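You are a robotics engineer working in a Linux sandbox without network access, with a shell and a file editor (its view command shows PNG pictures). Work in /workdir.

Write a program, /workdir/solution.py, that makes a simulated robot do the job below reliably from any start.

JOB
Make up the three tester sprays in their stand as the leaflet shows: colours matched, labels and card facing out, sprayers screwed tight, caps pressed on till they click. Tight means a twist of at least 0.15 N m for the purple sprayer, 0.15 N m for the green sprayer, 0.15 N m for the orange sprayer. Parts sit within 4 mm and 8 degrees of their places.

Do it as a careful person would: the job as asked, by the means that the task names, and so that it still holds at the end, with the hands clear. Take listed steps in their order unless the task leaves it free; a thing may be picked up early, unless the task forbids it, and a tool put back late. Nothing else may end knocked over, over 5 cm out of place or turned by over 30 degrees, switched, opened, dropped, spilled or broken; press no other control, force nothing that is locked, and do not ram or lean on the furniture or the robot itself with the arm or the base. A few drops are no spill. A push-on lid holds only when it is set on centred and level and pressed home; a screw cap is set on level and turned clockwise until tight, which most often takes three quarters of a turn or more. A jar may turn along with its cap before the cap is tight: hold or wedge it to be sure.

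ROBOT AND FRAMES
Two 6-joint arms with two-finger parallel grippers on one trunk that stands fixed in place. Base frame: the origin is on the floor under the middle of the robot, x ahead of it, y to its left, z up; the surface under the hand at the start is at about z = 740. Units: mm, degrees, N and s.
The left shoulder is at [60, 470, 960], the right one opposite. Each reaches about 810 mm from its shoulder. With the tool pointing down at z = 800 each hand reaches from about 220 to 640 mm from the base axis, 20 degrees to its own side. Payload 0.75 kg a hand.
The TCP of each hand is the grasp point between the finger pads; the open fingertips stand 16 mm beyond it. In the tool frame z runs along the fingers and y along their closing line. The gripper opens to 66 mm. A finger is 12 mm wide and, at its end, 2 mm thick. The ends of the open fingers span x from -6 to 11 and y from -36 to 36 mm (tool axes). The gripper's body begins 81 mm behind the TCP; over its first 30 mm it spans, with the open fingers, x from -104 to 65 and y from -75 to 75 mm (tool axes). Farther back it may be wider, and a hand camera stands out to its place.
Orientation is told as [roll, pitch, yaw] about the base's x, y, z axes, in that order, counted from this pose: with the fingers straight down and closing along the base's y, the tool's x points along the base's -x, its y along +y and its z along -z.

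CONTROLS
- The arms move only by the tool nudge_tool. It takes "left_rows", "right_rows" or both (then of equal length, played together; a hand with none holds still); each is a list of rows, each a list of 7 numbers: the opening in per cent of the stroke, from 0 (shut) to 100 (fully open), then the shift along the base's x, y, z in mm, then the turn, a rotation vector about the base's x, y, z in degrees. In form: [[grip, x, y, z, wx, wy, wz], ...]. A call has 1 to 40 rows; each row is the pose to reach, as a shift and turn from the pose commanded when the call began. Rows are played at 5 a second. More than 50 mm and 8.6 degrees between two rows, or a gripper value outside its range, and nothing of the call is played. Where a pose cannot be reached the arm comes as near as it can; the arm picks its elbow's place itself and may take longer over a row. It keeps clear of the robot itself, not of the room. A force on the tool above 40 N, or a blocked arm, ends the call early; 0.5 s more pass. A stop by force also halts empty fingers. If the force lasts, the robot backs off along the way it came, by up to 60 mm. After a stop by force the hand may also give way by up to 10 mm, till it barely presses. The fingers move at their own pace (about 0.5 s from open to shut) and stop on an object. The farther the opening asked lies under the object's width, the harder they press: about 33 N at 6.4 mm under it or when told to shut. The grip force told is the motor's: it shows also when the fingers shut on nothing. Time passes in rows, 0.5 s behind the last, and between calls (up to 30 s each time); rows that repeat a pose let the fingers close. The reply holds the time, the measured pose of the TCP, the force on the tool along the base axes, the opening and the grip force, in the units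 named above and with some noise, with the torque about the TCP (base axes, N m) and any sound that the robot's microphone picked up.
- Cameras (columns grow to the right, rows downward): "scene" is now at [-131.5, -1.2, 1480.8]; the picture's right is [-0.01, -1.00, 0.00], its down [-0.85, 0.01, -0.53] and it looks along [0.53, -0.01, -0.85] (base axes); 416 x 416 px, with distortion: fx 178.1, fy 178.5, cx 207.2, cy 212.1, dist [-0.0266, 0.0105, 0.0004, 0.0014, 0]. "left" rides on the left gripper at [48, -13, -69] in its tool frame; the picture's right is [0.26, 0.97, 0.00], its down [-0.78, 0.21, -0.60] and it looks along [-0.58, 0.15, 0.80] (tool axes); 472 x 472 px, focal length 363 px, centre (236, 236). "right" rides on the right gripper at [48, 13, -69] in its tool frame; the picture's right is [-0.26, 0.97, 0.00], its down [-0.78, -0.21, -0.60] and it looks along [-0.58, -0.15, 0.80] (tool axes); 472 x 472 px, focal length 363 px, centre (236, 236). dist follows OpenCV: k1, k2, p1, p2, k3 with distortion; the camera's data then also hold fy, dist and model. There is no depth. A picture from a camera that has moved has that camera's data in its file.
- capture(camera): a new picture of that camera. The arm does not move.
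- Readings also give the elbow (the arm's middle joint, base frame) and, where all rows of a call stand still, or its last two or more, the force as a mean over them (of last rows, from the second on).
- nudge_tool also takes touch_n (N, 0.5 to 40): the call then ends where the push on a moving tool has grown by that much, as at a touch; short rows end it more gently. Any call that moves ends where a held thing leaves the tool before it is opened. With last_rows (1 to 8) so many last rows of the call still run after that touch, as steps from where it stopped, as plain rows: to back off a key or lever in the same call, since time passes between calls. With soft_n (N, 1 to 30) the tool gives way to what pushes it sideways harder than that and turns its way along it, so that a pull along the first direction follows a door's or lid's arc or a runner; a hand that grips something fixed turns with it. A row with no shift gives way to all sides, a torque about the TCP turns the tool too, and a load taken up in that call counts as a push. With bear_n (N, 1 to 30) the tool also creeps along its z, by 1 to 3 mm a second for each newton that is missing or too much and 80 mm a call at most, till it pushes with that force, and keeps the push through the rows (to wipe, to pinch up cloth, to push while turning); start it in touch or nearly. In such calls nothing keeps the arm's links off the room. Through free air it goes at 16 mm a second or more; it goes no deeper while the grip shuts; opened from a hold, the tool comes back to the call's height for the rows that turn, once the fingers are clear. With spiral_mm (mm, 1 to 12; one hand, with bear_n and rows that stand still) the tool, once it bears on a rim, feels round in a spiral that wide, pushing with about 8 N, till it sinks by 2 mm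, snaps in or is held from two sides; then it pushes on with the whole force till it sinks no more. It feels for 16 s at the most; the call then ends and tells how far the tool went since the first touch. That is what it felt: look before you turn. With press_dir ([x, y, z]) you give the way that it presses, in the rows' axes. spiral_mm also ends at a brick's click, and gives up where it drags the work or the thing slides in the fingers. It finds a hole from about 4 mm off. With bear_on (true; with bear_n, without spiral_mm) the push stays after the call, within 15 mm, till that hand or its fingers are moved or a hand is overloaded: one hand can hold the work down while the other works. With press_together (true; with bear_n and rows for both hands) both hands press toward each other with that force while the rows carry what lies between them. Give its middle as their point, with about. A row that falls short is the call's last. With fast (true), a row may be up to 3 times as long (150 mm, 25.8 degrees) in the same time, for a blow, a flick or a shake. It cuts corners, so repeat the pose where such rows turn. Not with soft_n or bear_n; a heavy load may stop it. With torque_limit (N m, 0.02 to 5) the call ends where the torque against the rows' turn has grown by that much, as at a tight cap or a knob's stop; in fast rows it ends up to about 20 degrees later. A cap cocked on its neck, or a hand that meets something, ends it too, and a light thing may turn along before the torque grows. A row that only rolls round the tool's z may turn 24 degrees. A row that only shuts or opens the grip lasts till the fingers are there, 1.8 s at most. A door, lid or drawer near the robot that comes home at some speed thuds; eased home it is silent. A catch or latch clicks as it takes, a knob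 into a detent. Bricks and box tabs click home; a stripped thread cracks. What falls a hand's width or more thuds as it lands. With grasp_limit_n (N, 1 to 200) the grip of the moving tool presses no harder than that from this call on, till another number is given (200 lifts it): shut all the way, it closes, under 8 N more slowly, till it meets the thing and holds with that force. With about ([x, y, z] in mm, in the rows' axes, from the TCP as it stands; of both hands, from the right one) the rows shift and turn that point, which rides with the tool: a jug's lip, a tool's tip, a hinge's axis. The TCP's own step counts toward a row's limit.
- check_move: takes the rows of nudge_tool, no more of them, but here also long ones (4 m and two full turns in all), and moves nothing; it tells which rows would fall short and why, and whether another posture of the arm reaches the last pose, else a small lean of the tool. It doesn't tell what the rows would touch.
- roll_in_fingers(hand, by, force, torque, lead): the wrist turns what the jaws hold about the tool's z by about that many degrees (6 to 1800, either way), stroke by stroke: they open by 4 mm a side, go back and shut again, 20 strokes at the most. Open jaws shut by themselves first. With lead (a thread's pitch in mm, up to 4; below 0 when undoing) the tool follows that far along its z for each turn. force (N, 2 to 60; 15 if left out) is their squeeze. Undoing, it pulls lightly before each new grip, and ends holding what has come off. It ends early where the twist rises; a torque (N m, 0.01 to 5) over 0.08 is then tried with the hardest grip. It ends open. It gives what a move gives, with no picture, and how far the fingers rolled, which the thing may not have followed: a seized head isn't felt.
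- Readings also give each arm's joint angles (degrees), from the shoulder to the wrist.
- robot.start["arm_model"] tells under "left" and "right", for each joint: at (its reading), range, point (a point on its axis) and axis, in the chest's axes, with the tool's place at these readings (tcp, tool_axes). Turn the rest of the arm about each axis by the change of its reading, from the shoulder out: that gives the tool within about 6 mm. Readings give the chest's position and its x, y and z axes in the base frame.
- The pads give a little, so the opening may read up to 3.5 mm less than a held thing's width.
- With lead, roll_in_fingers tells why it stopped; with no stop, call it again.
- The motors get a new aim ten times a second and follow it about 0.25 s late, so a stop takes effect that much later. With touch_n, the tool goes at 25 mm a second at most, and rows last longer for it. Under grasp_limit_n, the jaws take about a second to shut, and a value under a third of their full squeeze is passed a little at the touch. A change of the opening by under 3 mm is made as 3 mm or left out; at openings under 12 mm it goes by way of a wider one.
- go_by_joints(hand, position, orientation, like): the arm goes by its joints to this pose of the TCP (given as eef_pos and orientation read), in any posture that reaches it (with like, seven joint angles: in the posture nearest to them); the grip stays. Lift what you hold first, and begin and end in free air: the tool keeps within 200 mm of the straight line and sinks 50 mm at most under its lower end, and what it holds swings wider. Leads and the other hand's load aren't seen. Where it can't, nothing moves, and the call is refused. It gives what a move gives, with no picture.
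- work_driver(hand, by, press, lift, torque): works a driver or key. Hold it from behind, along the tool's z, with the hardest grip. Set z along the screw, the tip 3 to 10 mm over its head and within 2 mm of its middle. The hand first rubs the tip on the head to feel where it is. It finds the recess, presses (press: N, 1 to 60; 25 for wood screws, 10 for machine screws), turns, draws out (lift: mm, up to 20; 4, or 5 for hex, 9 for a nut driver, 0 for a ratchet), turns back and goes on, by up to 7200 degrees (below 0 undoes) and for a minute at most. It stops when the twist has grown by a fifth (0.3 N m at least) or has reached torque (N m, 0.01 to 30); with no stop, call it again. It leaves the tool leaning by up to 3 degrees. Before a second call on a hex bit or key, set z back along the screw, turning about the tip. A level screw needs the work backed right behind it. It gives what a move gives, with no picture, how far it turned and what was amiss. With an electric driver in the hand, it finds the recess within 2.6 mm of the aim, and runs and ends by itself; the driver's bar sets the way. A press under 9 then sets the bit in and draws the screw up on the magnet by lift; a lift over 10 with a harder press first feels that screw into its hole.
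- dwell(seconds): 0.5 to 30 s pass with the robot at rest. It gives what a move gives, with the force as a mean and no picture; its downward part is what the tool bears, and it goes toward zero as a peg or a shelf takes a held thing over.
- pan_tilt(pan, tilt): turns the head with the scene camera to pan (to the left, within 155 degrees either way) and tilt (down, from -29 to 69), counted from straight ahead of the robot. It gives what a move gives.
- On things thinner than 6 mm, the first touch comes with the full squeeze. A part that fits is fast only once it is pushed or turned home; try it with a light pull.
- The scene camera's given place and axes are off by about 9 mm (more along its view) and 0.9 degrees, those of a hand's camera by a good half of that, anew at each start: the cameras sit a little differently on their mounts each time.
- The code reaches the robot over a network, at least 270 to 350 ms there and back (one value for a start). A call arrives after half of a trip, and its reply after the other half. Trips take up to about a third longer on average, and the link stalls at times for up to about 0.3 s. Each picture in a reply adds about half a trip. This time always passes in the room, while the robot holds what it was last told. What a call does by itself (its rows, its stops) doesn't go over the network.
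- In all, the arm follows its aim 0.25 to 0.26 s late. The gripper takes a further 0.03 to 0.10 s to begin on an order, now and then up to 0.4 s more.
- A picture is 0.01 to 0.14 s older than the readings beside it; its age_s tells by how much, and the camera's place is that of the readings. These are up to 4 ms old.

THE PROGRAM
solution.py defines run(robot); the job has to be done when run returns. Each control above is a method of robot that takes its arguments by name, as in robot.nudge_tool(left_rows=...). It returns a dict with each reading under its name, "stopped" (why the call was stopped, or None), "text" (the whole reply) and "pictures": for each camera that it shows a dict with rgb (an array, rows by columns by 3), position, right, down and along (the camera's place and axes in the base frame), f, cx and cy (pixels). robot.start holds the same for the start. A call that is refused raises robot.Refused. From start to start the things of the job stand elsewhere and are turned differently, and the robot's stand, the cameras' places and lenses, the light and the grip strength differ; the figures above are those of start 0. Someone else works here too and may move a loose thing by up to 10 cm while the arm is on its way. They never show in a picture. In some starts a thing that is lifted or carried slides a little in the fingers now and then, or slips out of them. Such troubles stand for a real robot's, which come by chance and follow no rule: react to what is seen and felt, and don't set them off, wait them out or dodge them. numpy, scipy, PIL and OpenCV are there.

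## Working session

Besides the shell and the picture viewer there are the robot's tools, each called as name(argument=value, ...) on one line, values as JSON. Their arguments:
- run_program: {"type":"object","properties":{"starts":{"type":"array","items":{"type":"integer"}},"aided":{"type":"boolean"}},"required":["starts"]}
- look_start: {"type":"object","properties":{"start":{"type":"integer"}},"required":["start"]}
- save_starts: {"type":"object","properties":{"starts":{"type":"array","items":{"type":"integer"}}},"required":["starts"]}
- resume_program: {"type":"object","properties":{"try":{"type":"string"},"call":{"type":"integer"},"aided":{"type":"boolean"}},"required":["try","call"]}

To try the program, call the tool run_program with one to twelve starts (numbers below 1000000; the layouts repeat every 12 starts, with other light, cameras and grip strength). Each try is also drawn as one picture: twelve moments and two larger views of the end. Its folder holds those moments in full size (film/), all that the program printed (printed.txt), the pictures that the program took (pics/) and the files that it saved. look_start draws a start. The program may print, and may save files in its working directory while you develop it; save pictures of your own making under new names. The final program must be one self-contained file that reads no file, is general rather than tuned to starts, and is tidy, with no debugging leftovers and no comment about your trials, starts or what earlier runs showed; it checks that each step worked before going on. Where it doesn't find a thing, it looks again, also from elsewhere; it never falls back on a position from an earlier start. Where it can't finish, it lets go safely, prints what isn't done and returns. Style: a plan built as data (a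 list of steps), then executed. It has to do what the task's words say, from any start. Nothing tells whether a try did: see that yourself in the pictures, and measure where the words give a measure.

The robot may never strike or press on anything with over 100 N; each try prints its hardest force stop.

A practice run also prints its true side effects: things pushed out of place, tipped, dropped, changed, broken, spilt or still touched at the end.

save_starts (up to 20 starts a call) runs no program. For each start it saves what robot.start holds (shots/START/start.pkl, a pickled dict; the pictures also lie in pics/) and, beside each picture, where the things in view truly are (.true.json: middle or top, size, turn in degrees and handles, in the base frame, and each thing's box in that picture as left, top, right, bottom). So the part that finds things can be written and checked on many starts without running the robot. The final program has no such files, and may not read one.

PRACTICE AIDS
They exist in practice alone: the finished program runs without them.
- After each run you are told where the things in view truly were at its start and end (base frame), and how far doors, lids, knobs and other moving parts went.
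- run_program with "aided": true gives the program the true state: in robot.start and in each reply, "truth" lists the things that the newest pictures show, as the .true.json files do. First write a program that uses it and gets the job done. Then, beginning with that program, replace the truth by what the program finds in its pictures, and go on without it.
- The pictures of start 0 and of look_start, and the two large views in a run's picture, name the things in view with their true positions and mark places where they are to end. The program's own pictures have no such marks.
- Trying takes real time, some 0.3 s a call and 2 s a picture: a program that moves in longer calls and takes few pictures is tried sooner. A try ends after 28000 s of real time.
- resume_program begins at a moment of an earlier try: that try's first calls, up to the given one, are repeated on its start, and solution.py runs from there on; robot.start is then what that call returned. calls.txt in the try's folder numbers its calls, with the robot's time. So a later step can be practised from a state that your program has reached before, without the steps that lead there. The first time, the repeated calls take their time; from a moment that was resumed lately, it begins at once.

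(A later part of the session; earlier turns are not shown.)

```bash
cd /workdir && wc -l src/* dev/* && cat mk.sh && ls runs | tail -30
```

```text
   168 src/a_kin.py
    97 src/b1_shape.py
   124 src/b2_models.py
   228 src/b3_view.py
   186 src/c_calib.py
   301 src/d_find.py
   142 src/e_arm.py
   278 src/f_plan.py
   153 src/g_bench.py
   271 src/h_job.py
   165 src/i_plan.py
    12 dev/a1.py
    42 dev/a2.py
    30 dev/a3.py
    19 dev/a4.py
     7 dev/a5.py
     8 dev/b1.py
    37 dev/b2.py
    35 dev/base.py
    76 dev/cal0.pkl
    19 dev/cov.py
    25 dev/crop.py
     2 dev/cu.py
    89 dev/dim.pkl
   219 dev/dim3.pkl
    44 dev/dry.py
    29 dev/e1.py
    34 dev/e2.py
    37 dev/e3.py
    19 dev/e4.py
    24 dev/e5.py
    12 dev/e6.py
    12 dev/e7.py
    25 dev/e8.py
     5 dev/ed.py
    17 dev/fing.py
    37 dev/fing2.py
    14 dev/fitdim.py
    41 dev/fitdim2.py
    58 dev/fitdim3.py
    28 dev/fr.py
    11 dev/full.py
    20 dev/hard.py
    38 dev/kin.py
    53 dev/ld.py
    19 dev/lk.py
    38 dev/optsv.py
    28 dev/ortho.py
    54 dev/rec.py
    73 dev/sfm.py
    36 dev/shapes.py
    17 dev/stiff.py
    17 dev/strokes.py
     2 dev/sv.py
    13 dev/t2.py
    21 dev/t3.py
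    25 dev/tfind.py
    35 dev/tplan.py
    27 dev/track.py
    15 dev/tsurvey.py
  3711 total
#!/bin/bash
# mk.sh EXPERIMENT [RUN CALL]: builds solution.py; with RUN CALL embeds that snapshot as BLOB; env FIRST/LAST slice PLAN
cd /workdir; cat src/*.py dev/rec.py > solution.py
echo "FIRST=${FIRST:-0};LAST=${LAST:-99}" >> solution.py
if [ -n "$2" ]; then python3 - "$2" "$3" >> solution.py <<'P'
import pickle,sys,zlib,base64
D=pickle.load(open(f'runs/{sys.argv[1]}/log.pkl','rb'));tag,S=[(k,s) for k,s in D['snaps'].items() if s['call']==int(sys.argv[2])][0];print(tag,file=sys.stderr)
print('BLOB=%r'%base64.b64encode(zlib.compress(pickle.dumps((S,D['field']<0)))).decode())
P
else echo 'BLOB=None' >> solution.py; fi
cat dev/$1.py >> solution.py; python3 -c "import ast;ast.parse(open('solution.py').read())"
005_start3
005_start4
005_start7
006_start0
007_start12
007_start14
007_start17
007_start21
008_start24
009_start24
010_start24
010_start26
011_start24
011_start36
012_start24
013_start24
014_start24
015_start24
016_start48
016_start49
016_start50
016_start51
016_start52
016_start53
016_start54
016_start55
016_start56
016_start57
016_start58
016_start59
```

```bash
cd /workdir && cat src/a_kin.py src/b1_shape.py src/b2_models.py
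```

```text
"""Makes up the three tester sprays in their stand.

Units are mm and degrees, in the base frame. Poses are 4 x 4 matrices.
"""
import collections
import contextlib
import functools
import itertools

import cv2
import numpy as np
from scipy import ndimage
from scipy.linalg import block_diag
from scipy.spatial import ConvexHull
from scipy.spatial.transform import Rotation

TABLE = 740.0
HANDS = ("left", "right")
COLOURS = ("purple", "green", "orange")
UP = np.array([0.0, 0.0, 1.0])


class Trouble(Exception):
    """A step did not work out."""


# ---------------------------------------------------------------- geometry

def turn_about(axis, angle):
    """Rotation matrices about base axis 0, 1 or 2, one for each angle."""
    angle = np.radians(angle)
    i, j = (axis + 1) % 3, (axis + 2) % 3
    R = np.zeros(np.shape(angle) + (3, 3))
    R[..., axis, axis] = 1
    R[..., i, i] = R[..., j, j] = np.cos(angle)
    R[..., j, i] = np.sin(angle)
    R[..., i, j] = -R[..., j, i]
    return R


def rx(angle):
    return turn_about(0, angle)


def ry(angle):
    return turn_about(1, angle)


def rz(angle):
    return turn_about(2, angle)


def rot(vector):
    return Rotation.from_rotvec(vector, degrees=True).as_matrix()


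def rotvec(R):
    return Rotation.from_matrix(R).as_rotvec(degrees=True)


def pose(p=(0, 0, 0), R=np.eye(3)):
    T = np.zeros(np.broadcast_shapes(np.shape(p)[:-1], np.shape(R)[:-2]) + (4, 4))
    T[..., :3, :3], T[..., :3, 3], T[..., 3, 3] = R, p, 1
    return T


def inv(T):
    return np.linalg.inv(T)


def carry(T, points):
    return np.asarray(points, float) @ np.swapaxes(T[..., :3, :3], -1, -2) + (
        T[..., None, :3, 3] if T.ndim > 2 else T[:3, 3])


def shifted(T, by):
    return pose(by) @ T


def nudged(T, twist):
    """T shifted, and turned about its own origin, along the outer axes."""
    return pose(T[:3, 3] + twist[:3], rot(twist[3:]) @ T[:3, :3])


def offset(T, origin):
    """The twist that nudges origin into T."""
    turn = T[..., :3, :3] @ np.swapaxes(origin[..., :3, :3], -1, -2)
    return np.concatenate([T[..., :3, 3] - origin[..., :3, 3], rotvec(turn)], -1)


def norm(v):
    return np.linalg.norm(v, axis=-1)


def unit(v):
    return np.asarray(v, float) / np.maximum(norm(v), 1e-9)[..., None]


def angle(a, b):
    return np.degrees(np.arccos(np.clip(np.sum(unit(a) * unit(b), -1), -1, 1)))


def heading(v):
    return np.degrees(np.arctan2(v[..., 1], v[..., 0]))


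def wrap(a):
    return (a + 180) % 360 - 180


def along(axis):
    """The least rotation that takes z to this axis."""
    return rz(heading(axis)) @ ry(angle(axis, UP)) @ rz(-heading(axis))


# -------------------------------------------------------------- kinematics

SHOULDER = {"left": np.array([60.0, 470, 960]), "right": np.array([60.0, -470, 960])}
SIDE = {"left": -1, "right": 1}
UPPER_ARM, CRANK, FOREARM, HAND = 305.85, 11.23, 300.0, 199.75
JOINT_LOW = np.array([-150.0, -90, 21, -165, 10, -170])
JOINT_HIGH = np.array([150.0, 67, 165, 165, 121, 170])
MOUNT = {h: pose([47.82, 12.75 * s, -69.65], rz(14.83 * s) @ ry(-36.62) @ rz(90)) for h, s in SIDE.items()}


def links(hand, q):
    """Elbow, wrist and tool pose at the joint angles q."""
    waist, shoulder, elbow, roll, pitch, spin = np.moveaxis(np.asarray(q, float), -1, 0)
    e = SHOULDER[hand] + (rz(waist) @ ry(shoulder + CRANK))[..., 2] * UPPER_ARM
    forearm = rz(waist) @ ry(shoulder + elbow)
    w = e + forearm[..., 2] * FOREARM
    R = forearm @ rz(roll) @ ry(pitch) @ rz(spin)
    return e, w, pose(w + R[..., 2] * HAND, R)


def forward(hand, q):
    return links(hand, q)[2]


def inverse(hand, T):
    """Joint angles for tool poses; out of reach, the elbow comes out straight."""
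    w = T[..., :3, 3] - T[..., :3, 2] * HAND - SHOULDER[hand]
    d = norm(w)
    u, v = (np.degrees(np.arccos(np.clip((a * a + d * d - b * b) / (2 * a * d), -1, 1)))
            for a, b in ((UPPER_ARM, FOREARM), (FOREARM, UPPER_ARM)))
    waist, shoulder, elbow = heading(w), angle(w, UP) - u - CRANK, u + v + CRANK
    M = np.swapaxes(rz(waist) @ ry(shoulder + elbow), -1, -2) @ T[..., :3, :3]
    spin = np.degrees(np.arctan2(M[..., 2, 1], -M[..., 2, 0]))
    return np.stack([waist, shoulder, elbow, heading(M[..., 2]), angle(M[..., 2], UP), spin], -1)


def leeway(q):
    """Degrees left to the nearest joint limit."""
    return np.minimum(q - JOINT_LOW, JOINT_HIGH - q).min(-1)


def jacobian(hand, q, rider=np.eye(4)):
    """The twist of a frame that rides on the tool, for one degree of each joint."""
    return offset(forward(hand, q + 0.01 * np.eye(6)) @ rider, forward(hand, q) @ rider).T / 0.01


def aim_camera(hand, eye, target, spin):
    """The tool pose whose camera looks from eye at target."""
    ahead = unit(np.subtract(target, eye))
    out = rz(heading(np.subtract(eye, SHOULDER[hand])) + spin)[:, 0]
    down = unit(out - ahead * (out @ ahead))
    return pose(eye, np.transpose([np.cross(down, ahead), down, ahead])) @ inv(MOUNT[hand])


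# ------------------------------------------------------------------ shapes

GREY, RED = 3, 4    # picture channels after those of the three colours


class Shape:
    """Convex solids, and the edges that a picture shows of them."""
    FACES = 20

    def __init__(self):
        self.planes = np.zeros((0, self.FACES, 4))
        self.blocks = np.zeros((0, 7))    # middle, half sizes, radius of the upright corners
        self.edges = np.zeros((0, 7))     # point, direction, channel
        self.limbs = []                   # x, y, radius, lower z, upper z, channel

    def solid(self, corners, radius=0.0):
        planes = np.unique(ConvexHull(corners).equations.round(4), axis=0)
        self.planes = np.r_[self.planes, [np.resize(planes, (self.FACES, 4))]]
        low, high = np.min(corners, 0), np.max(corners, 0)
        self.blocks = np.r_[self.blocks, [[*(high + low) / 2, *(high - low) / 2, radius]]]

    def line(self, a, b, channel=GREY, pitch=5):
        a, b = np.array(a, float), np.array(b, float)
        n = max(2, round(norm(b - a) / pitch))
        points = a + (b - a) * np.linspace(0.5 / n, 1 - 0.5 / n, n)[:, None]
        self.edges = np.r_[self.edges, np.c_[points, np.tile([*unit(b - a), channel], (n, 1))]]

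    def loop(self, corners, channel=GREY):
        for a, b in zip(corners, np.roll(corners, 1, axis=0)):
            self.line(a, b, channel)

    def frame(self, xs, ys, z):
        self.loop([(xs[0], ys[0], z), (xs[1], ys[0], z), (xs[1], ys[1], z), (xs[0], ys[1], z)])

    def patch(self, x, ys, zs, channel):
        self.loop([(x, ys[0], zs[0]), (x, ys[1], zs[0]), (x, ys[1], zs[1]), (x, ys[0], zs[1])], channel)

    def ring(self, radius, z, channel=GREY, at=(0, 0), n=28):
        R = rz(np.arange(n) * 360 / n)
        self.edges = np.r_[self.edges, np.c_[R[..., 0] * radius + [*at, z], R[..., 1], np.full(n, channel)]]

    def box(self, xs, ys, zs, top=True, sides=True):
        self.solid(list(itertools.product(xs, ys, zs)))
        if top:
            self.frame(xs, ys, zs[1])
        for corner in itertools.product(xs, ys) if sides else ():
            self.line((*corner, zs[0]), (*corner, zs[1]))

    def cylinder(self, radius, zs, channel=GREY, rims=(0, 1)):
        around = rz(np.arange(16) * 22.5)[..., 0] * radius
        self.solid(np.concatenate([around + z * UP for z in zs]), radius)
        self.limbs.append((0, 0, radius, *zs, channel))
        for k in rims:
            self.ring(radius, zs[k], channel)

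    def outline(self, eye):
        """The edges with the limbs of the round sides, as seen from eye."""
        edges = [self.edges]
        for x, y, radius, low, high, channel in self.limbs:
            to_eye = eye - [x, y, 0]
            swing = np.degrees(np.arccos(min(1, radius / max(norm(to_eye[:2]), 1e-6))))
            n = max(3, round((high - low) / 3))
            for side in (-swing, swing):
                edge = np.tile([*(rz(heading(to_eye) + side)[:, 0] * radius + [x, y, 0]), 0, 0, 1, channel], (n, 1))
                edge[:, 2] = np.linspace(low, high, n + 2)[1:-1]
                edges.append(edge)
        return np.concatenate(edges)

    def hides(self, points, eye, grow=-0.25):
        """Which of the points the solids hide from eye."""
        ray, middles = eye - points, self.blocks[:, :3]
        share = np.clip(np.einsum("nsi,ni->ns", middles - points[:, None], ray) / norm(ray)[:, None] ** 2, 0, 1)
        passing = norm(points[:, None] + share[..., None] * ray[:, None] - middles)
        n, s = np.nonzero(passing < norm(self.blocks[:, 3:6]) + max(grow, 0))
        planes = self.planes[s]
        start = np.einsum("kfi,ki->kf", planes[..., :3], points[n]) + planes[..., 3] - grow
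        slope = np.einsum("kfi,ki->kf", planes[..., :3], ray[n]) + 1e-9
        enter = np.where(slope < 0, -start / slope, 0).max(1, initial=0)
        leave = np.where(slope > 0, -start / slope, 1).min(1, initial=1)
        hidden = np.zeros(len(points), bool)
        hidden[n[enter < leave]] = True
        return hidden

    def distance(self, points):
        """How far the points are from the solids; below zero inside."""
        nearest = np.full(len(points), np.inf)
        for block in self.blocks:
            x, y, z = (abs(points - block[:3]) - block[3:6] + [block[6], block[6], 0]).T
            flat = np.hypot(np.maximum(x, 0), np.maximum(y, 0)) + np.minimum(np.maximum(x, y), 0) - block[6]
            apart = np.hypot(np.maximum(flat, 0), np.maximum(z, 0)) + np.minimum(np.maximum(flat, z), 0)
            nearest = np.minimum(nearest, apart)
        return nearest

    def bounds(self):
        return (self.blocks[:, :3] - self.blocks[:, 3:6]).min(0), (self.blocks[:, :3] + self.blocks[:, 3:6]).max(0)


def finger_shape(side):
    """A finger in the tool frame, with its inner tip at y = 0."""
    shape, mirror = Shape(), np.array([1, side, 1])
    shape.solid(mirror * [(-1.2, 0, 15.4), (8.6, 0, 15.4), (-1.2, 2, 15.4), (8.6, 2, 15.4), (-24.6, 6.5, -50),
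                          (21.8, 6.5, -50), (-24.6, 30.6, -50), (21.8, 30.6, -50)])
    shape.solid(mirror * np.array(list(itertools.product((-30, 28), (6, 31), (-75, -41)))))
    for a, b in (((0, 0, 15.4), (7.4, 0, 15.4)), ((-1.2, 0, 15.4), (-13.86, 3.5, -20)),
                 ((8.56, 2, 15.4), (15.72, 17.47, -20))):
        shape.line(mirror * a, mirror * b, pitch=2)
    return shape


def palm_shape():
    shape = Shape()
    for extent in (((-26, 19), (-80, 80), (-105, -77)), ((-115, -20), (-25, 25), (-134, -80)),
                   ((28, 70), (-29, 29), (-100, -65)), ((-42, 42), (-55, 55), (-240, -100))):
        shape.box(*extent, False, False)
    return shape


def limb_shape():
    shape = Shape()
    shape.cylinder(42, (-30, 330), rims=())
    return shape


FINGER, PALM, LIMB = {side: finger_shape(side) for side in (-1, 1)}, palm_shape(), limb_shape()
POCKET_YS, POCKET_FLOOR, POCKET_TOP = (75.0, 0.0, -75.0), 6.0, 30.0
SLOT_X, SLOT_FLOOR, SLOT_TOP = 51.2, 83.0, 102.0
FOOT_FLOOR = 5.0
NECK_TOP, FLANGE, COLLAR_TOP = 92.0, 36.2, 23.8


def stand_shape(colours):
    """Its origin is on the table under the middle pocket, and it faces -x."""
    shape = Shape()
    shape.box((-36.2, 61.8), (-115.1, 115.1), (0, 3.6), sides=False)
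    for side in (-1, 1):
        shape.box((0, 24), (side * 115, side * 137.1), (0, 3), False, False)
        shape.ring(4.8, 5.4, at=(11.9, side * 127.1), n=12)
    for y, colour in zip(POCKET_YS, colours):
        for wall in ((23.5, 27), (-27, -23.5)):
            shape.box(wall, (y - 27, y + 27), (0, POCKET_TOP), False, False)
            shape.box((-27, 27), np.add(wall, y), (0, POCKET_TOP), False, False)
        for half in (23.5, 27):
            shape.frame((-half, half), (y - half, y + half), POCKET_TOP)
        shape.patch(-27.3, (y - 23.4, y + 23.4), (8.4, 25.8), colour)
    shape.box((45, 57.2), (-59.7, 59.7), (0, 83))
    shape.box((46.3, 56), (-55.5, 55.5), (83, SLOT_TOP))
    shape.frame((48.8, 53.5), (-53, 53), SLOT_TOP)
    return shape


def foot_shape():
    shape = Shape()
    shape.box((-14.4, 14.4), (-58.4, 58.4), (0, 2.8), sides=False)
    shape.box((-4.8, 4.8), (-55.6, 55.6), (2.8, 24))
    return shape


def rack_shape(half_width, height, bore):
    shape = Shape()
    shape.box((-84.8, 84.8), (-half_width, half_width), (0, height))
    for x in (-60, 0, 60):
        shape.ring(bore, height, at=(x, 0), n=16)
    return shape


def card_shape():
    shape = Shape()
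    shape.box((-0.5, 0.5), (-50, 50), (0, 55), False, False)
    shape.patch(-0.6, (-49.9, 49.9), (27.8, 54), RED)
    shape.patch(0.6, (-50, 50), (0, 55), GREY)
    for a, b in itertools.pairwise([(-50, 27), (-50, 0), (50, 0), (50, 27)]):
        shape.line((-0.6, *a), (-0.6, *b))
    return shape


def bottle_shape(colour):
    """Its label faces -x and follows the round corners."""
    shape, flat, corner = Shape(), 12.3, 8.7
    middles = [rz(a) @ [flat, flat, 0] for a in (0, 90, 180, 270)]
    shape.solid([m + rz(90 * k + a)[:, 0] * corner + z * UP
                 for k, m in enumerate(middles) for a in (0, 30, 60, 90) for z in (0, 70)], corner)
    shape.limbs += [(*m[:2], corner, 6, 64, GREY) for m in middles]
    shape.cylinder(11.3, (76, NECK_TOP), rims=(1,))
    shape.ring(8.5, NECK_TOP)
    if colour is not None:
        bend = [(-19.9, 17.1), (-21.3, 13), (-21.3, -13), (-19.9, -17.1)]
        shape.loop([(*xy, 26.3) for xy in bend] + [(*xy, 63.6) for xy in bend[::-1]], colour)
    return shape


def cartridge_shape(colour):
    shape = Shape()
    shape.cylinder(7.15, (0, FLANGE), colour, rims=(0,))
    shape.cylinder(10.6, (FLANGE, 44), colour)
    return shape


def sprayer_shape(colour):
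    """Its origin is in the collar's open end."""
    shape = Shape()
    shape.cylinder(15.4, (0, COLLAR_TOP), colour)
    shape.cylinder(9.65, (COLLAR_TOP, 30), rims=(1,))
    shape.cylinder(7, (30, 43.4), rims=(1,))
    shape.cylinder(1.8, (-57, 0), rims=())
    return shape


def cap_shape(colour):
    """Its origin is in the open end."""
    shape = Shape()
    shape.cylinder(12.75, (0, 25), colour)
    return shape


SHAPES = {("foot", None): foot_shape(), ("low rack", None): rack_shape(18, 22, 8.3), ("card", None): card_shape(),
          ("high rack", None): rack_shape(22, 60, 4), ("stand", None): stand_shape((0, 1, 2)),
          ("bottle", None): bottle_shape(None)}
SHAPES.update({(kind, colour): make(colour) for colour in range(3) for kind, make in (
    ("bottle", bottle_shape), ("cartridge", cartridge_shape), ("sprayer", sprayer_shape), ("cap", cap_shape))})
```

```bash
cd /workdir && cat src/b3_view.py src/c_calib.py
```

```text
# ---------------------------------------------------------------- pictures

class View:
    """A picture of a hand camera, with the pose that the arm read for it."""

    def __init__(self, hand, picture, gap):
        self.hand, self.gap, self.rgb = hand, gap, picture["rgb"]
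        self.f, self.centre = picture["f"], np.array([picture["cx"], picture["cy"]]) - 0.5
        axes = np.transpose([picture["right"], picture["down"], picture["along"]])
        self.T = pose(picture["position"], Rotation.from_matrix(axes).as_matrix())
        self.tool = self.T @ inv(MOUNT[hand])
        self.q = inverse(hand, self.tool)
        self.channels, self.hues, self.tints, self.bold = split_colours(self.rgb)
        self.other_arm = []

    @property
    def eye(self):
        return self.T[:3, 3]

    def project(self, points):
        c = (points - self.eye) @ self.T[:3, :3]
        return c[..., :2] / np.maximum(c[..., 2:], 1e-3) * self.f + self.centre

    def rays(self, pixels):
        flat = (np.asarray(pixels, float) - self.centre) / self.f
        return unit(np.concatenate([flat, np.ones_like(flat[..., :1])], -1) @ self.T[:3, :3].T)

    def frames(self, pixels, margin=4):
        return ((pixels > margin) & (pixels < np.array(self.rgb.shape[1::-1]) - 1 - margin)).all(-1)

    def fingers(self):
        return finger_bodies(self.tool, self.gap)

    def shows(self, points, bodies, own=None):
        """Which points are in the picture, and hidden neither by the bodies nor by the robot."""
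        shown = self.frames(self.project(points))
        for body in self.fingers() + self.other_arm + bodies:
            if shown.any() and body.may_hide(points[shown], self.eye):
                back, grow = inv(body.T), -0.25 if body.shape is own else 0.8
                shown[shown] = ~body.shape.hides(carry(back, points[shown]), carry(back, self.eye), grow)
        return shown

    def clear(self):
        """A map that is 1 where the fingers leave the view free."""
        size = self.rgb.shape[1::-1]
        coarse = np.stack(np.meshgrid(*(np.arange(3.5, n, 8) for n in size)), -1)
        free = np.ones(coarse.shape[:2], bool)
        for finger in self.fingers():
            back = inv(finger.T)
            far = carry(back, self.eye + 300 * self.rays(coarse).reshape(-1, 3))
            free &= ~finger.shape.hides(far, carry(back, self.eye), 1.5).reshape(free.shape)
        return cv2.resize(free.astype(np.float32), size, interpolation=cv2.INTER_NEAREST)

    def pick(self, image, pixels):
        """The image's values at the pixels, and 0 outside it."""
        inside = self.frames(pixels, 0)
        column, row = np.moveaxis(np.where(inside[..., None], pixels, 0).round().astype(int), -1, 0)
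        return image[row, column] * inside

    def sample(self, pixels, channel):
        return ndimage.map_coordinates(self.channels[channel], [pixels[..., 1], pixels[..., 0]], order=1, mode="nearest")


def split_colours(rgb):
    """Channels purple, green, orange, grey, red in units of the table's brightness; maps of strong and of pale hues."""
    smooth = cv2.GaussianBlur(rgb.astype(np.float32), (0, 0), 0.7)
    light = smooth.mean(2)
    pale = smooth[(light > np.percentile(light, 60)) & (np.ptp(smooth, axis=2) < 0.45 * light)]
    white = np.median(pale, axis=0) if len(pale) else np.full(3, light.max())
    r, g, b = np.moveaxis(smooth / white, 2, 0)
    grey = np.sqrt((r + g + b) / 3 + 0.02) * 1.6
    channels = np.array([1.6 * (b - g), 1.6 * (g - b), r - b, grey, 1.2 * (r - g)], np.float32)
    hue, purity, value = np.moveaxis(cv2.cvtColor(np.dstack([r, g, b]).astype(np.float32), cv2.COLOR_RGB2HSV), 2, 0)
    hues, tints = np.full((2,) + light.shape, GREY, np.uint8)
    for channel, middle, spread, least in ((0, 266, 24, 0.27), (1, 102, 25, 0.33), (2, 26, 12, 0.48), (RED, 358, 12, 0.5)):
        alike = (abs(wrap(hue - middle)) < spread) & (purity * value > 0.1)
        hues[alike & (purity > least)] = tints[alike & (purity > least * 0.45)] = channel
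    return channels, hues, tints, cv2.dilate(((purity > 0.3) | (value < 0.45)).astype(np.uint8), np.ones((7, 7)))


class Body:
    """A thing with a shape and a pose."""

    def __init__(self, kind, colour, T, shape=None):
        self.kind, self.colour, self.T = kind, colour, T
        self.shape = shape or SHAPES[kind, colour]

    def __str__(self):
        return self.kind if self.colour is None else f"{COLOURS[self.colour]} {self.kind}"

    @property
    def p(self):
        return self.T[:3, 3]

    @property
    def axis(self):
        return self.T[:3, 2]

    @property
    def middle(self):
        return carry(self.T, np.mean(self.shape.bounds, 0))

    @property
    def core(self):
        """The middle of its first solid."""
        return carry(self.T, self.shape.blocks[0, :3])

    @property
    def radius(self):
        return norm(np.subtract(*self.shape.bounds)) / 2

    def may_hide(self, points, eye):
        rays, to_middle = unit(points - eye), self.middle - eye
        return bool((norm(np.cross(rays, to_middle)) < self.radius + 1).any())

    def at(self, T):
        return Body(self.kind, self.colour, T, self.shape)


def finger_bodies(tool, gap):
    return [Body("finger", None, tool @ pose([0, side * gap / 2, 0]), FINGER[side]) for side in (-1, 1)]


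class Edges:
    """A body's edges in one view, matched with the steps that the picture has near them."""

    def __init__(self, body, view, others):
        self.body, self.view = body, view
        edges = body.shape.outline(carry(inv(body.T), view.eye))
        others = [b for b in others if b is not body]
        self.shown = view.shows(carry(body.T, edges[:, :3]), [body] + others, body.shape)
        self.local = edges[self.shown]

    def locate(self):
        """Places the edges in the picture."""
        view, T = self.view, self.body.T
        self.local = self.body.shape.outline(carry(inv(T), view.eye))[self.shown]
        self.points = carry(T, self.local[:, :3])
        self.pixels = view.project(self.points)
        self.tangent = unit(view.project(self.points + 0.1 * self.local[:, 3:6] @ T[:3, :3].T) - self.pixels)
        self.normal = self.tangent[:, ::-1] * [1, -1]

    def steps(self, reach):
        """How steep the picture is across each edge, within reach pixels to either side."""
        self.locate()
        self.across = np.arange(-reach - 1, reach + 1.01, 0.5)
        grid = (self.pixels[:, None, None] + self.across[:, None, None] * self.normal[:, None, None]
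                + np.array([-1.5, 0, 1.5])[:, None] * self.tangent[:, None, None])
        profile = np.zeros(grid.shape[:2])
        for channel in np.unique(self.local[:, 6]):
            rows = self.local[:, 6] == channel
            profile[rows] = self.view.sample(grid[rows], int(channel)).mean(2)
        self.across = self.across[2:-2]
        return abs(profile[:, 4:] - profile[:, :-4])

    def match(self, reach):
        steep = self.steps(reach + 1)
        peak = (steep[:, 1:-1] >= steep[:, :-2]) & (steep[:, 1:-1] > steep[:, 2:])
        worth = peak * np.minimum(steep[:, 1:-1], 0.25) * np.exp(-(self.across[1:-1] / (0.8 * reach)) ** 2)
        rows, k = np.arange(len(steep)), worth.argmax(1) + 1
        before, top, after = (steep[rows, k + d] for d in (-1, 0, 1))
        place = self.across[k] + 0.25 * np.clip((after - before) / np.maximum(2 * top - before - after, 1e-6), -1, 1)
        self.found = self.pixels + place[:, None] * self.normal
        self.trust = peak.any(1) * np.clip((top - 0.025) / 0.12, 0, 1)

    def misses(self):
        """Pixels between the edges and their matches, and their change with a twist of the body."""
        self.locate()
        view = self.view
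        c = (self.points - view.eye) @ view.T[:3, :3]
        slope = np.c_[self.normal, -np.sum(self.normal * c[:, :2], 1) / c[:, 2]] @ view.T[:3, :3].T * view.f / c[:, 2:]
        return np.sum((self.pixels - self.found) * self.normal, 1), slope

    def twist_rows(self, slope, origin):
        return np.c_[slope, np.radians(np.cross(self.points - origin, slope))]

    def weights(self, miss, reach):
        """Weak and stray matches count little, and no single view counts without bound."""
        weight = self.trust / (1 + (miss / (0.5 * reach)) ** 2) ** 2
        return 4 * weight / (1 + weight.sum() / 60)

    def agreement(self):
        """For each edge point, how clearly the picture has a step right there (0 to 1)."""
        self.match(3)
        return self.trust * np.exp(-(self.misses()[0] / 1.3) ** 2)


def fit_together(guesses, views, others, reaches, play=0.0):
    """Moves bodies till their edges lie on those in the views, and tells how well each then agrees.

    guesses pairs each body with how far it may be off: six figures, or a 6 x 6 information matrix.
    The views after the first may be off by play.
    """
    bodies, starts = zip(*((body, body.T) for body, _ in guesses))
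    eyes, first = [view.T for view in views], 6 * len(bodies)
    info = block_diag(*(np.diag(np.power(s, -2.0)) if np.ndim(s) == 1 else s for _, s in guesses),
                      np.diag(np.repeat([1e-3] + [play + 1e-3] * (len(views) - 1), 3) ** -2))
    x = np.zeros(len(info))
    for step, reach in enumerate(reaches):
        if step % 2 == 0:
            seen = [(i, k, Edges(body, view, others)) for i, body in enumerate(bodies) for k, view in enumerate(views)]
            seen = [(i, k, edges) for i, k, edges in seen if len(edges.local) >= 8]
        for _, _, edges in seen:
            edges.match(reach)
        for _ in range(2):
            H, g = info.copy(), info @ x
            for i, k, edges in seen:
                miss, slope = edges.misses()
                rows, weight = np.zeros((len(miss), len(x))), edges.weights(miss, reach)
                rows[:, 6 * i:6 * i + 6] = edges.twist_rows(slope, bodies[i].p)
                rows[:, first + 3 * k:first + 3 * k + 3] = -slope
                H += rows.T @ (rows * weight[:, None])
                g += rows.T @ (weight * miss)
            x -= np.linalg.solve(H, g)
            for body, start, twist in zip(bodies, starts, x[:first].reshape(-1, 6)):
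                body.T = nudged(start, twist)
            for view, eye, shift in zip(views, eyes, x[first:].reshape(-1, 3)):
                view.T = shifted(eye, shift)
    agreements = [[edges.agreement() for i, _, edges in seen if bodies[i] is body] for body in bodies]
    for view, eye in zip(views, eyes):
        view.T = eye
    return [np.concatenate(agreement).mean() if agreement else 0.0 for agreement in agreements]


def fit(body, views, others, spread, reaches=(6, 4, 2.5, 2), play=0.0):
    return fit_together([(body, spread)], views, others, reaches, play)[0]

# ------------------------------------------------------------- calibration

class Calibration:
    """What the readings are off by.

    x holds six joint offsets and the twist of the camera on its mount for each arm, then the stand's
    shift and turn, the trunk's height and lean over the table, and the reading error of each of the newest views.
    """
    SPREAD = np.array([1.0, 1, 1, 2.5, 2.5, 2.5, 5, 5, 5, 0.6, 0.6, 0.6] * 2 + [10, 10, 5, 5, 0.5, 0.5])
    DRIFT = np.array([0.01, 0.02, 0.02, 0.03, 0.03, 0.03, 0, 0, 0, 0, 0, 0] * 2 + [0] * 6)
    READING = np.array([0.15, 0.15, 0.15, 0.04, 0.04, 0.04])
    PIVOT = np.array([500, 0, TABLE])
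    KEPT = len(SPREAD)

    def __init__(self):
        self.x, self.info = np.zeros(self.KEPT), np.diag(self.SPREAD ** -2)
        self.mean, self.views = self.x.copy(), []

    def joints(self, hand):
        return self.x[12 * HANDS.index(hand):][:6]

    def mount(self, hand):
        return nudged(MOUNT[hand], self.x[12 * HANDS.index(hand):][6:12])

    def trunk(self):
        return nudged(pose(self.PIVOT), np.r_[0, 0, self.x[27:30], 0]) @ pose(-self.PIVOT)

    def tool(self, hand, q):
        """Where the tool truly is at these joint readings."""
        return self.trunk() @ forward(hand, q + self.joints(hand))

    def angles(self, hand, T):
        """The joint readings at which the tool truly is there."""
        return inverse(hand, inv(self.trunk()) @ T) - self.joints(hand)

    def take_in(self, views):
        doubt = np.linalg.inv(self.info)[:self.KEPT, :self.KEPT] + np.diag(self.DRIFT ** 2)
        self.info = block_diag(np.linalg.inv(doubt), *[np.diag(self.READING ** -2)] * len(views))
        self.x = np.r_[self.x[:self.KEPT], np.zeros(6 * len(views))]
        self.mean, self.views = self.x.copy(), views
        self.place()

    def pose_view(self, view):
        view.tool = self.tool(view.hand, view.q)
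        view.T = view.tool @ self.mount(view.hand)

    def place(self):
        """Gives the views their true poses; returns d(camera twist) / dx for each."""
        J = np.zeros((len(self.views), 6, len(self.x)))
        for k, view in enumerate(self.views):
            arm, own = 12 * HANDS.index(view.hand), self.KEPT + 6 * k
            mount = self.mount(view.hand)
            view.T = nudged(self.tool(view.hand, view.q) @ mount, self.x[own:own + 6])
            view.tool = view.T @ inv(mount)
            J[k, :, arm:arm + 6] = jacobian(view.hand, view.q + self.joints(view.hand), mount)
            J[k, :3, arm + 6:arm + 9] = J[k, 3:, arm + 9:arm + 12] = view.tool[:3, :3]
            J[k, :3, 27:30] = np.transpose([UP, *np.radians(np.cross(np.eye(3)[:2], view.eye - self.PIVOT))])
            J[k, 3:5, 28:30] = np.eye(2)
            J[k, :, own:own + 6] = np.eye(6)
        return J

    def step(self, H, g):
        change = -np.linalg.solve(H + self.info, g + self.info @ (self.x - self.mean))
        self.x += change
        return change

    def settle(self, H):
        self.mean, self.info = self.x.copy(), self.info + H
        self.place()

    def from_edges(self, stand, others, reaches):
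        """Refines all by the edges of the fingers and of the stand."""
        index = np.arange(len(self.x))
        of_mount, free = (index < 24) & (index % 12 >= 6), [0, 1, 5]
        for reach in reaches:
            H, g = np.zeros_like(self.info), np.zeros_like(self.x)
            for view, J in zip(self.views, self.place()):
                for body in view.fingers() + [stand]:
                    edges = Edges(body, view, others if body is stand else [])
                    if len(edges.local) < 12:
                        continue
                    edges.match(reach)
                    miss, slope = edges.misses()
                    rows = -edges.twist_rows(slope, view.eye) @ (J if body is stand else J * of_mount)
                    if body is stand:
                        rows[:, 24:27] = edges.twist_rows(slope, stand.p)[:, free]
                    weight = edges.weights(miss, reach) * (1 if body is stand else 0.1)
                    H += rows.T @ (rows * weight[:, None])
                    g += rows.T @ (weight * miss)
            stand.T = nudged(stand.T, self.step(H, g)[24:27] @ np.eye(6)[free])
        self.settle(H)

    def from_features(self):
        """Bundle adjustment over the image features that several views share; returns their places."""
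        found = [features(v) for v in self.views]
        for gate, ratio, scale in ((0.25, 0.75, 30.0), (0.008, 0.85, 2.0)):
            self.place()
            tracks = link_features(self.views, found, gate, ratio)
            if len(tracks) < 30:
                raise Trouble("the pictures have too few features to calibrate the cameras")
            H, cloud = self.adjust(found, tracks, scale)
        self.settle(H)
        return cloud

    def adjust(self, found, tracks, scale):
        which = np.array([i for t in tracks for i, _ in t])
        track = np.array([n for n, t in enumerate(tracks) for _ in t])
        seen = np.array([found[i][0][k] for t in tracks for i, k in t])
        firsts, focal = np.flatnonzero(np.diff(track, prepend=-1)), self.views[0].f

        def by_track(values):
            return np.add.reduceat(values, firsts)

        T = np.array([v.T for v in self.views])[which]
        rays = unit(np.einsum("nij,nj->ni", T[:, :3, :3], np.c_[seen, np.ones(len(seen))]))
        across = np.eye(3) - rays[:, :, None] * rays[:, None, :]
        X = np.linalg.solve(by_track(across) + 1e-6 * np.eye(3), by_track(across @ T[:, :3, 3:]))[..., 0]
        for k in range(8 + int(scale / 2)):
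            J_view = self.place()[which]
            T = np.array([v.T for v in self.views])[which]
            arm = X[track] - T[:, :3, 3]
            c = np.einsum("nji,nj->ni", T[:, :3, :3], arm)
            depth = np.maximum(c[:, 2:], 50)
            miss = (c[:, :2] / depth - seen) * focal
            root = np.sqrt(2 * (c[:, 2] > 50) / (1 + (norm(miss) / max(0.5, scale * 0.7 ** k)) ** 2))[:, None, None]
            J_point = np.concatenate([np.tile(np.eye(2), (len(c), 1, 1)), -(c[:, :2] / depth)[..., None]], 2)
            J_point = root * J_point @ T[:, :3, :3].transpose(0, 2, 1) * focal / depth[..., None]
            J = np.concatenate([-J_point, np.radians(np.cross(J_point, arm[:, None]))], 2) @ J_view
            to_point = J_point.transpose(0, 2, 1)
            own = np.linalg.inv(by_track(to_point @ J_point) + 1e-4 * np.eye(3))
            follows, pull = own @ by_track(to_point @ J), own @ by_track(to_point @ (root * miss[..., None]))
            J = (J - J_point @ follows[track]).reshape(-1, len(self.x))
            H = J.T @ J
            X -= pull[..., 0] + follows @ self.step(H, J.T @ (root[..., 0] * miss).ravel())
        return H, X[by_track((norm(miss) < 1.0).astype(int)) >= 3]


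def features(view):
    """Feature places on the plane at unit depth, with their descriptors."""
    grey = cv2.cvtColor(view.rgb, cv2.COLOR_RGB2GRAY)
    grey = np.clip(grey * (210 / np.percentile(grey, 92)), 0, 255).astype(np.uint8)
    mask = (ndimage.maximum_filter(grey, 11) > 70).astype(np.uint8)
    sift = cv2.SIFT_create(nfeatures=900, contrastThreshold=0.02, enable_precise_upscale=True)
    keys, words = sift.detectAndCompute(grey, mask)
    if words is None:
        return np.zeros((0, 2)), np.zeros((0, 128))
    return (np.array([k.pt for k in keys]) - view.centre) / view.f, np.sqrt(words / words.sum(1, keepdims=True))


def link_features(views, found, gate, ratio):
    """Tracks of matching features whose rays pass within gate (radians) of each other."""
    rays = [unit(np.c_[p, np.ones(len(p))] @ v.T[:3, :3].T) for v, (p, _) in zip(views, found)]
    parent = {}

    def root(a):
        while parent.setdefault(a, a) != a:
            a = parent[a]
        return a

    for i, j in itertools.combinations(range(len(views)), 2):
        if min(len(rays[i]), len(rays[j])) < 10:
            continue
        base = unit(views[j].T[:3, 3] - views[i].T[:3, 3])
        apart = np.sqrt(np.maximum(2 - 2 * found[i][1] @ found[j][1].T, 0))
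        best = apart.argmin(1)
        first, second = np.partition(apart, 1, axis=1)[:, :2].T
        a, b = rays[i], rays[j][best]
        good = (first < ratio * second) & (apart.argmin(0)[best] == np.arange(len(best)))
        good &= (abs(np.sum(unit(np.cross(base, a)) * b, 1)) < gate) & ((a - b) @ base > 0.03)
        good &= norm(found[i][0] - found[j][0][best]) > 0.01
        k = np.flatnonzero(good)
        if gate > 0.05:
            if len(k) < 10:
                continue
            agree = cv2.findEssentialMat(found[i][0][k], found[j][0][best[k]], np.eye(3), cv2.RANSAC, 0.999, 0.003)[1]
            if agree is None or agree.sum() < max(9, 0.5 * len(k)):
                continue
            k = k[agree.ravel() > 0]
        for m in k:
            parent[root((i, m))] = root((j, best[m]))
    tracks = {}
    for a in list(parent):
        tracks.setdefault(root(a), []).append(a)
    return [t for t in tracks.values() if len({i for i, _ in t}) == len(t)]
```

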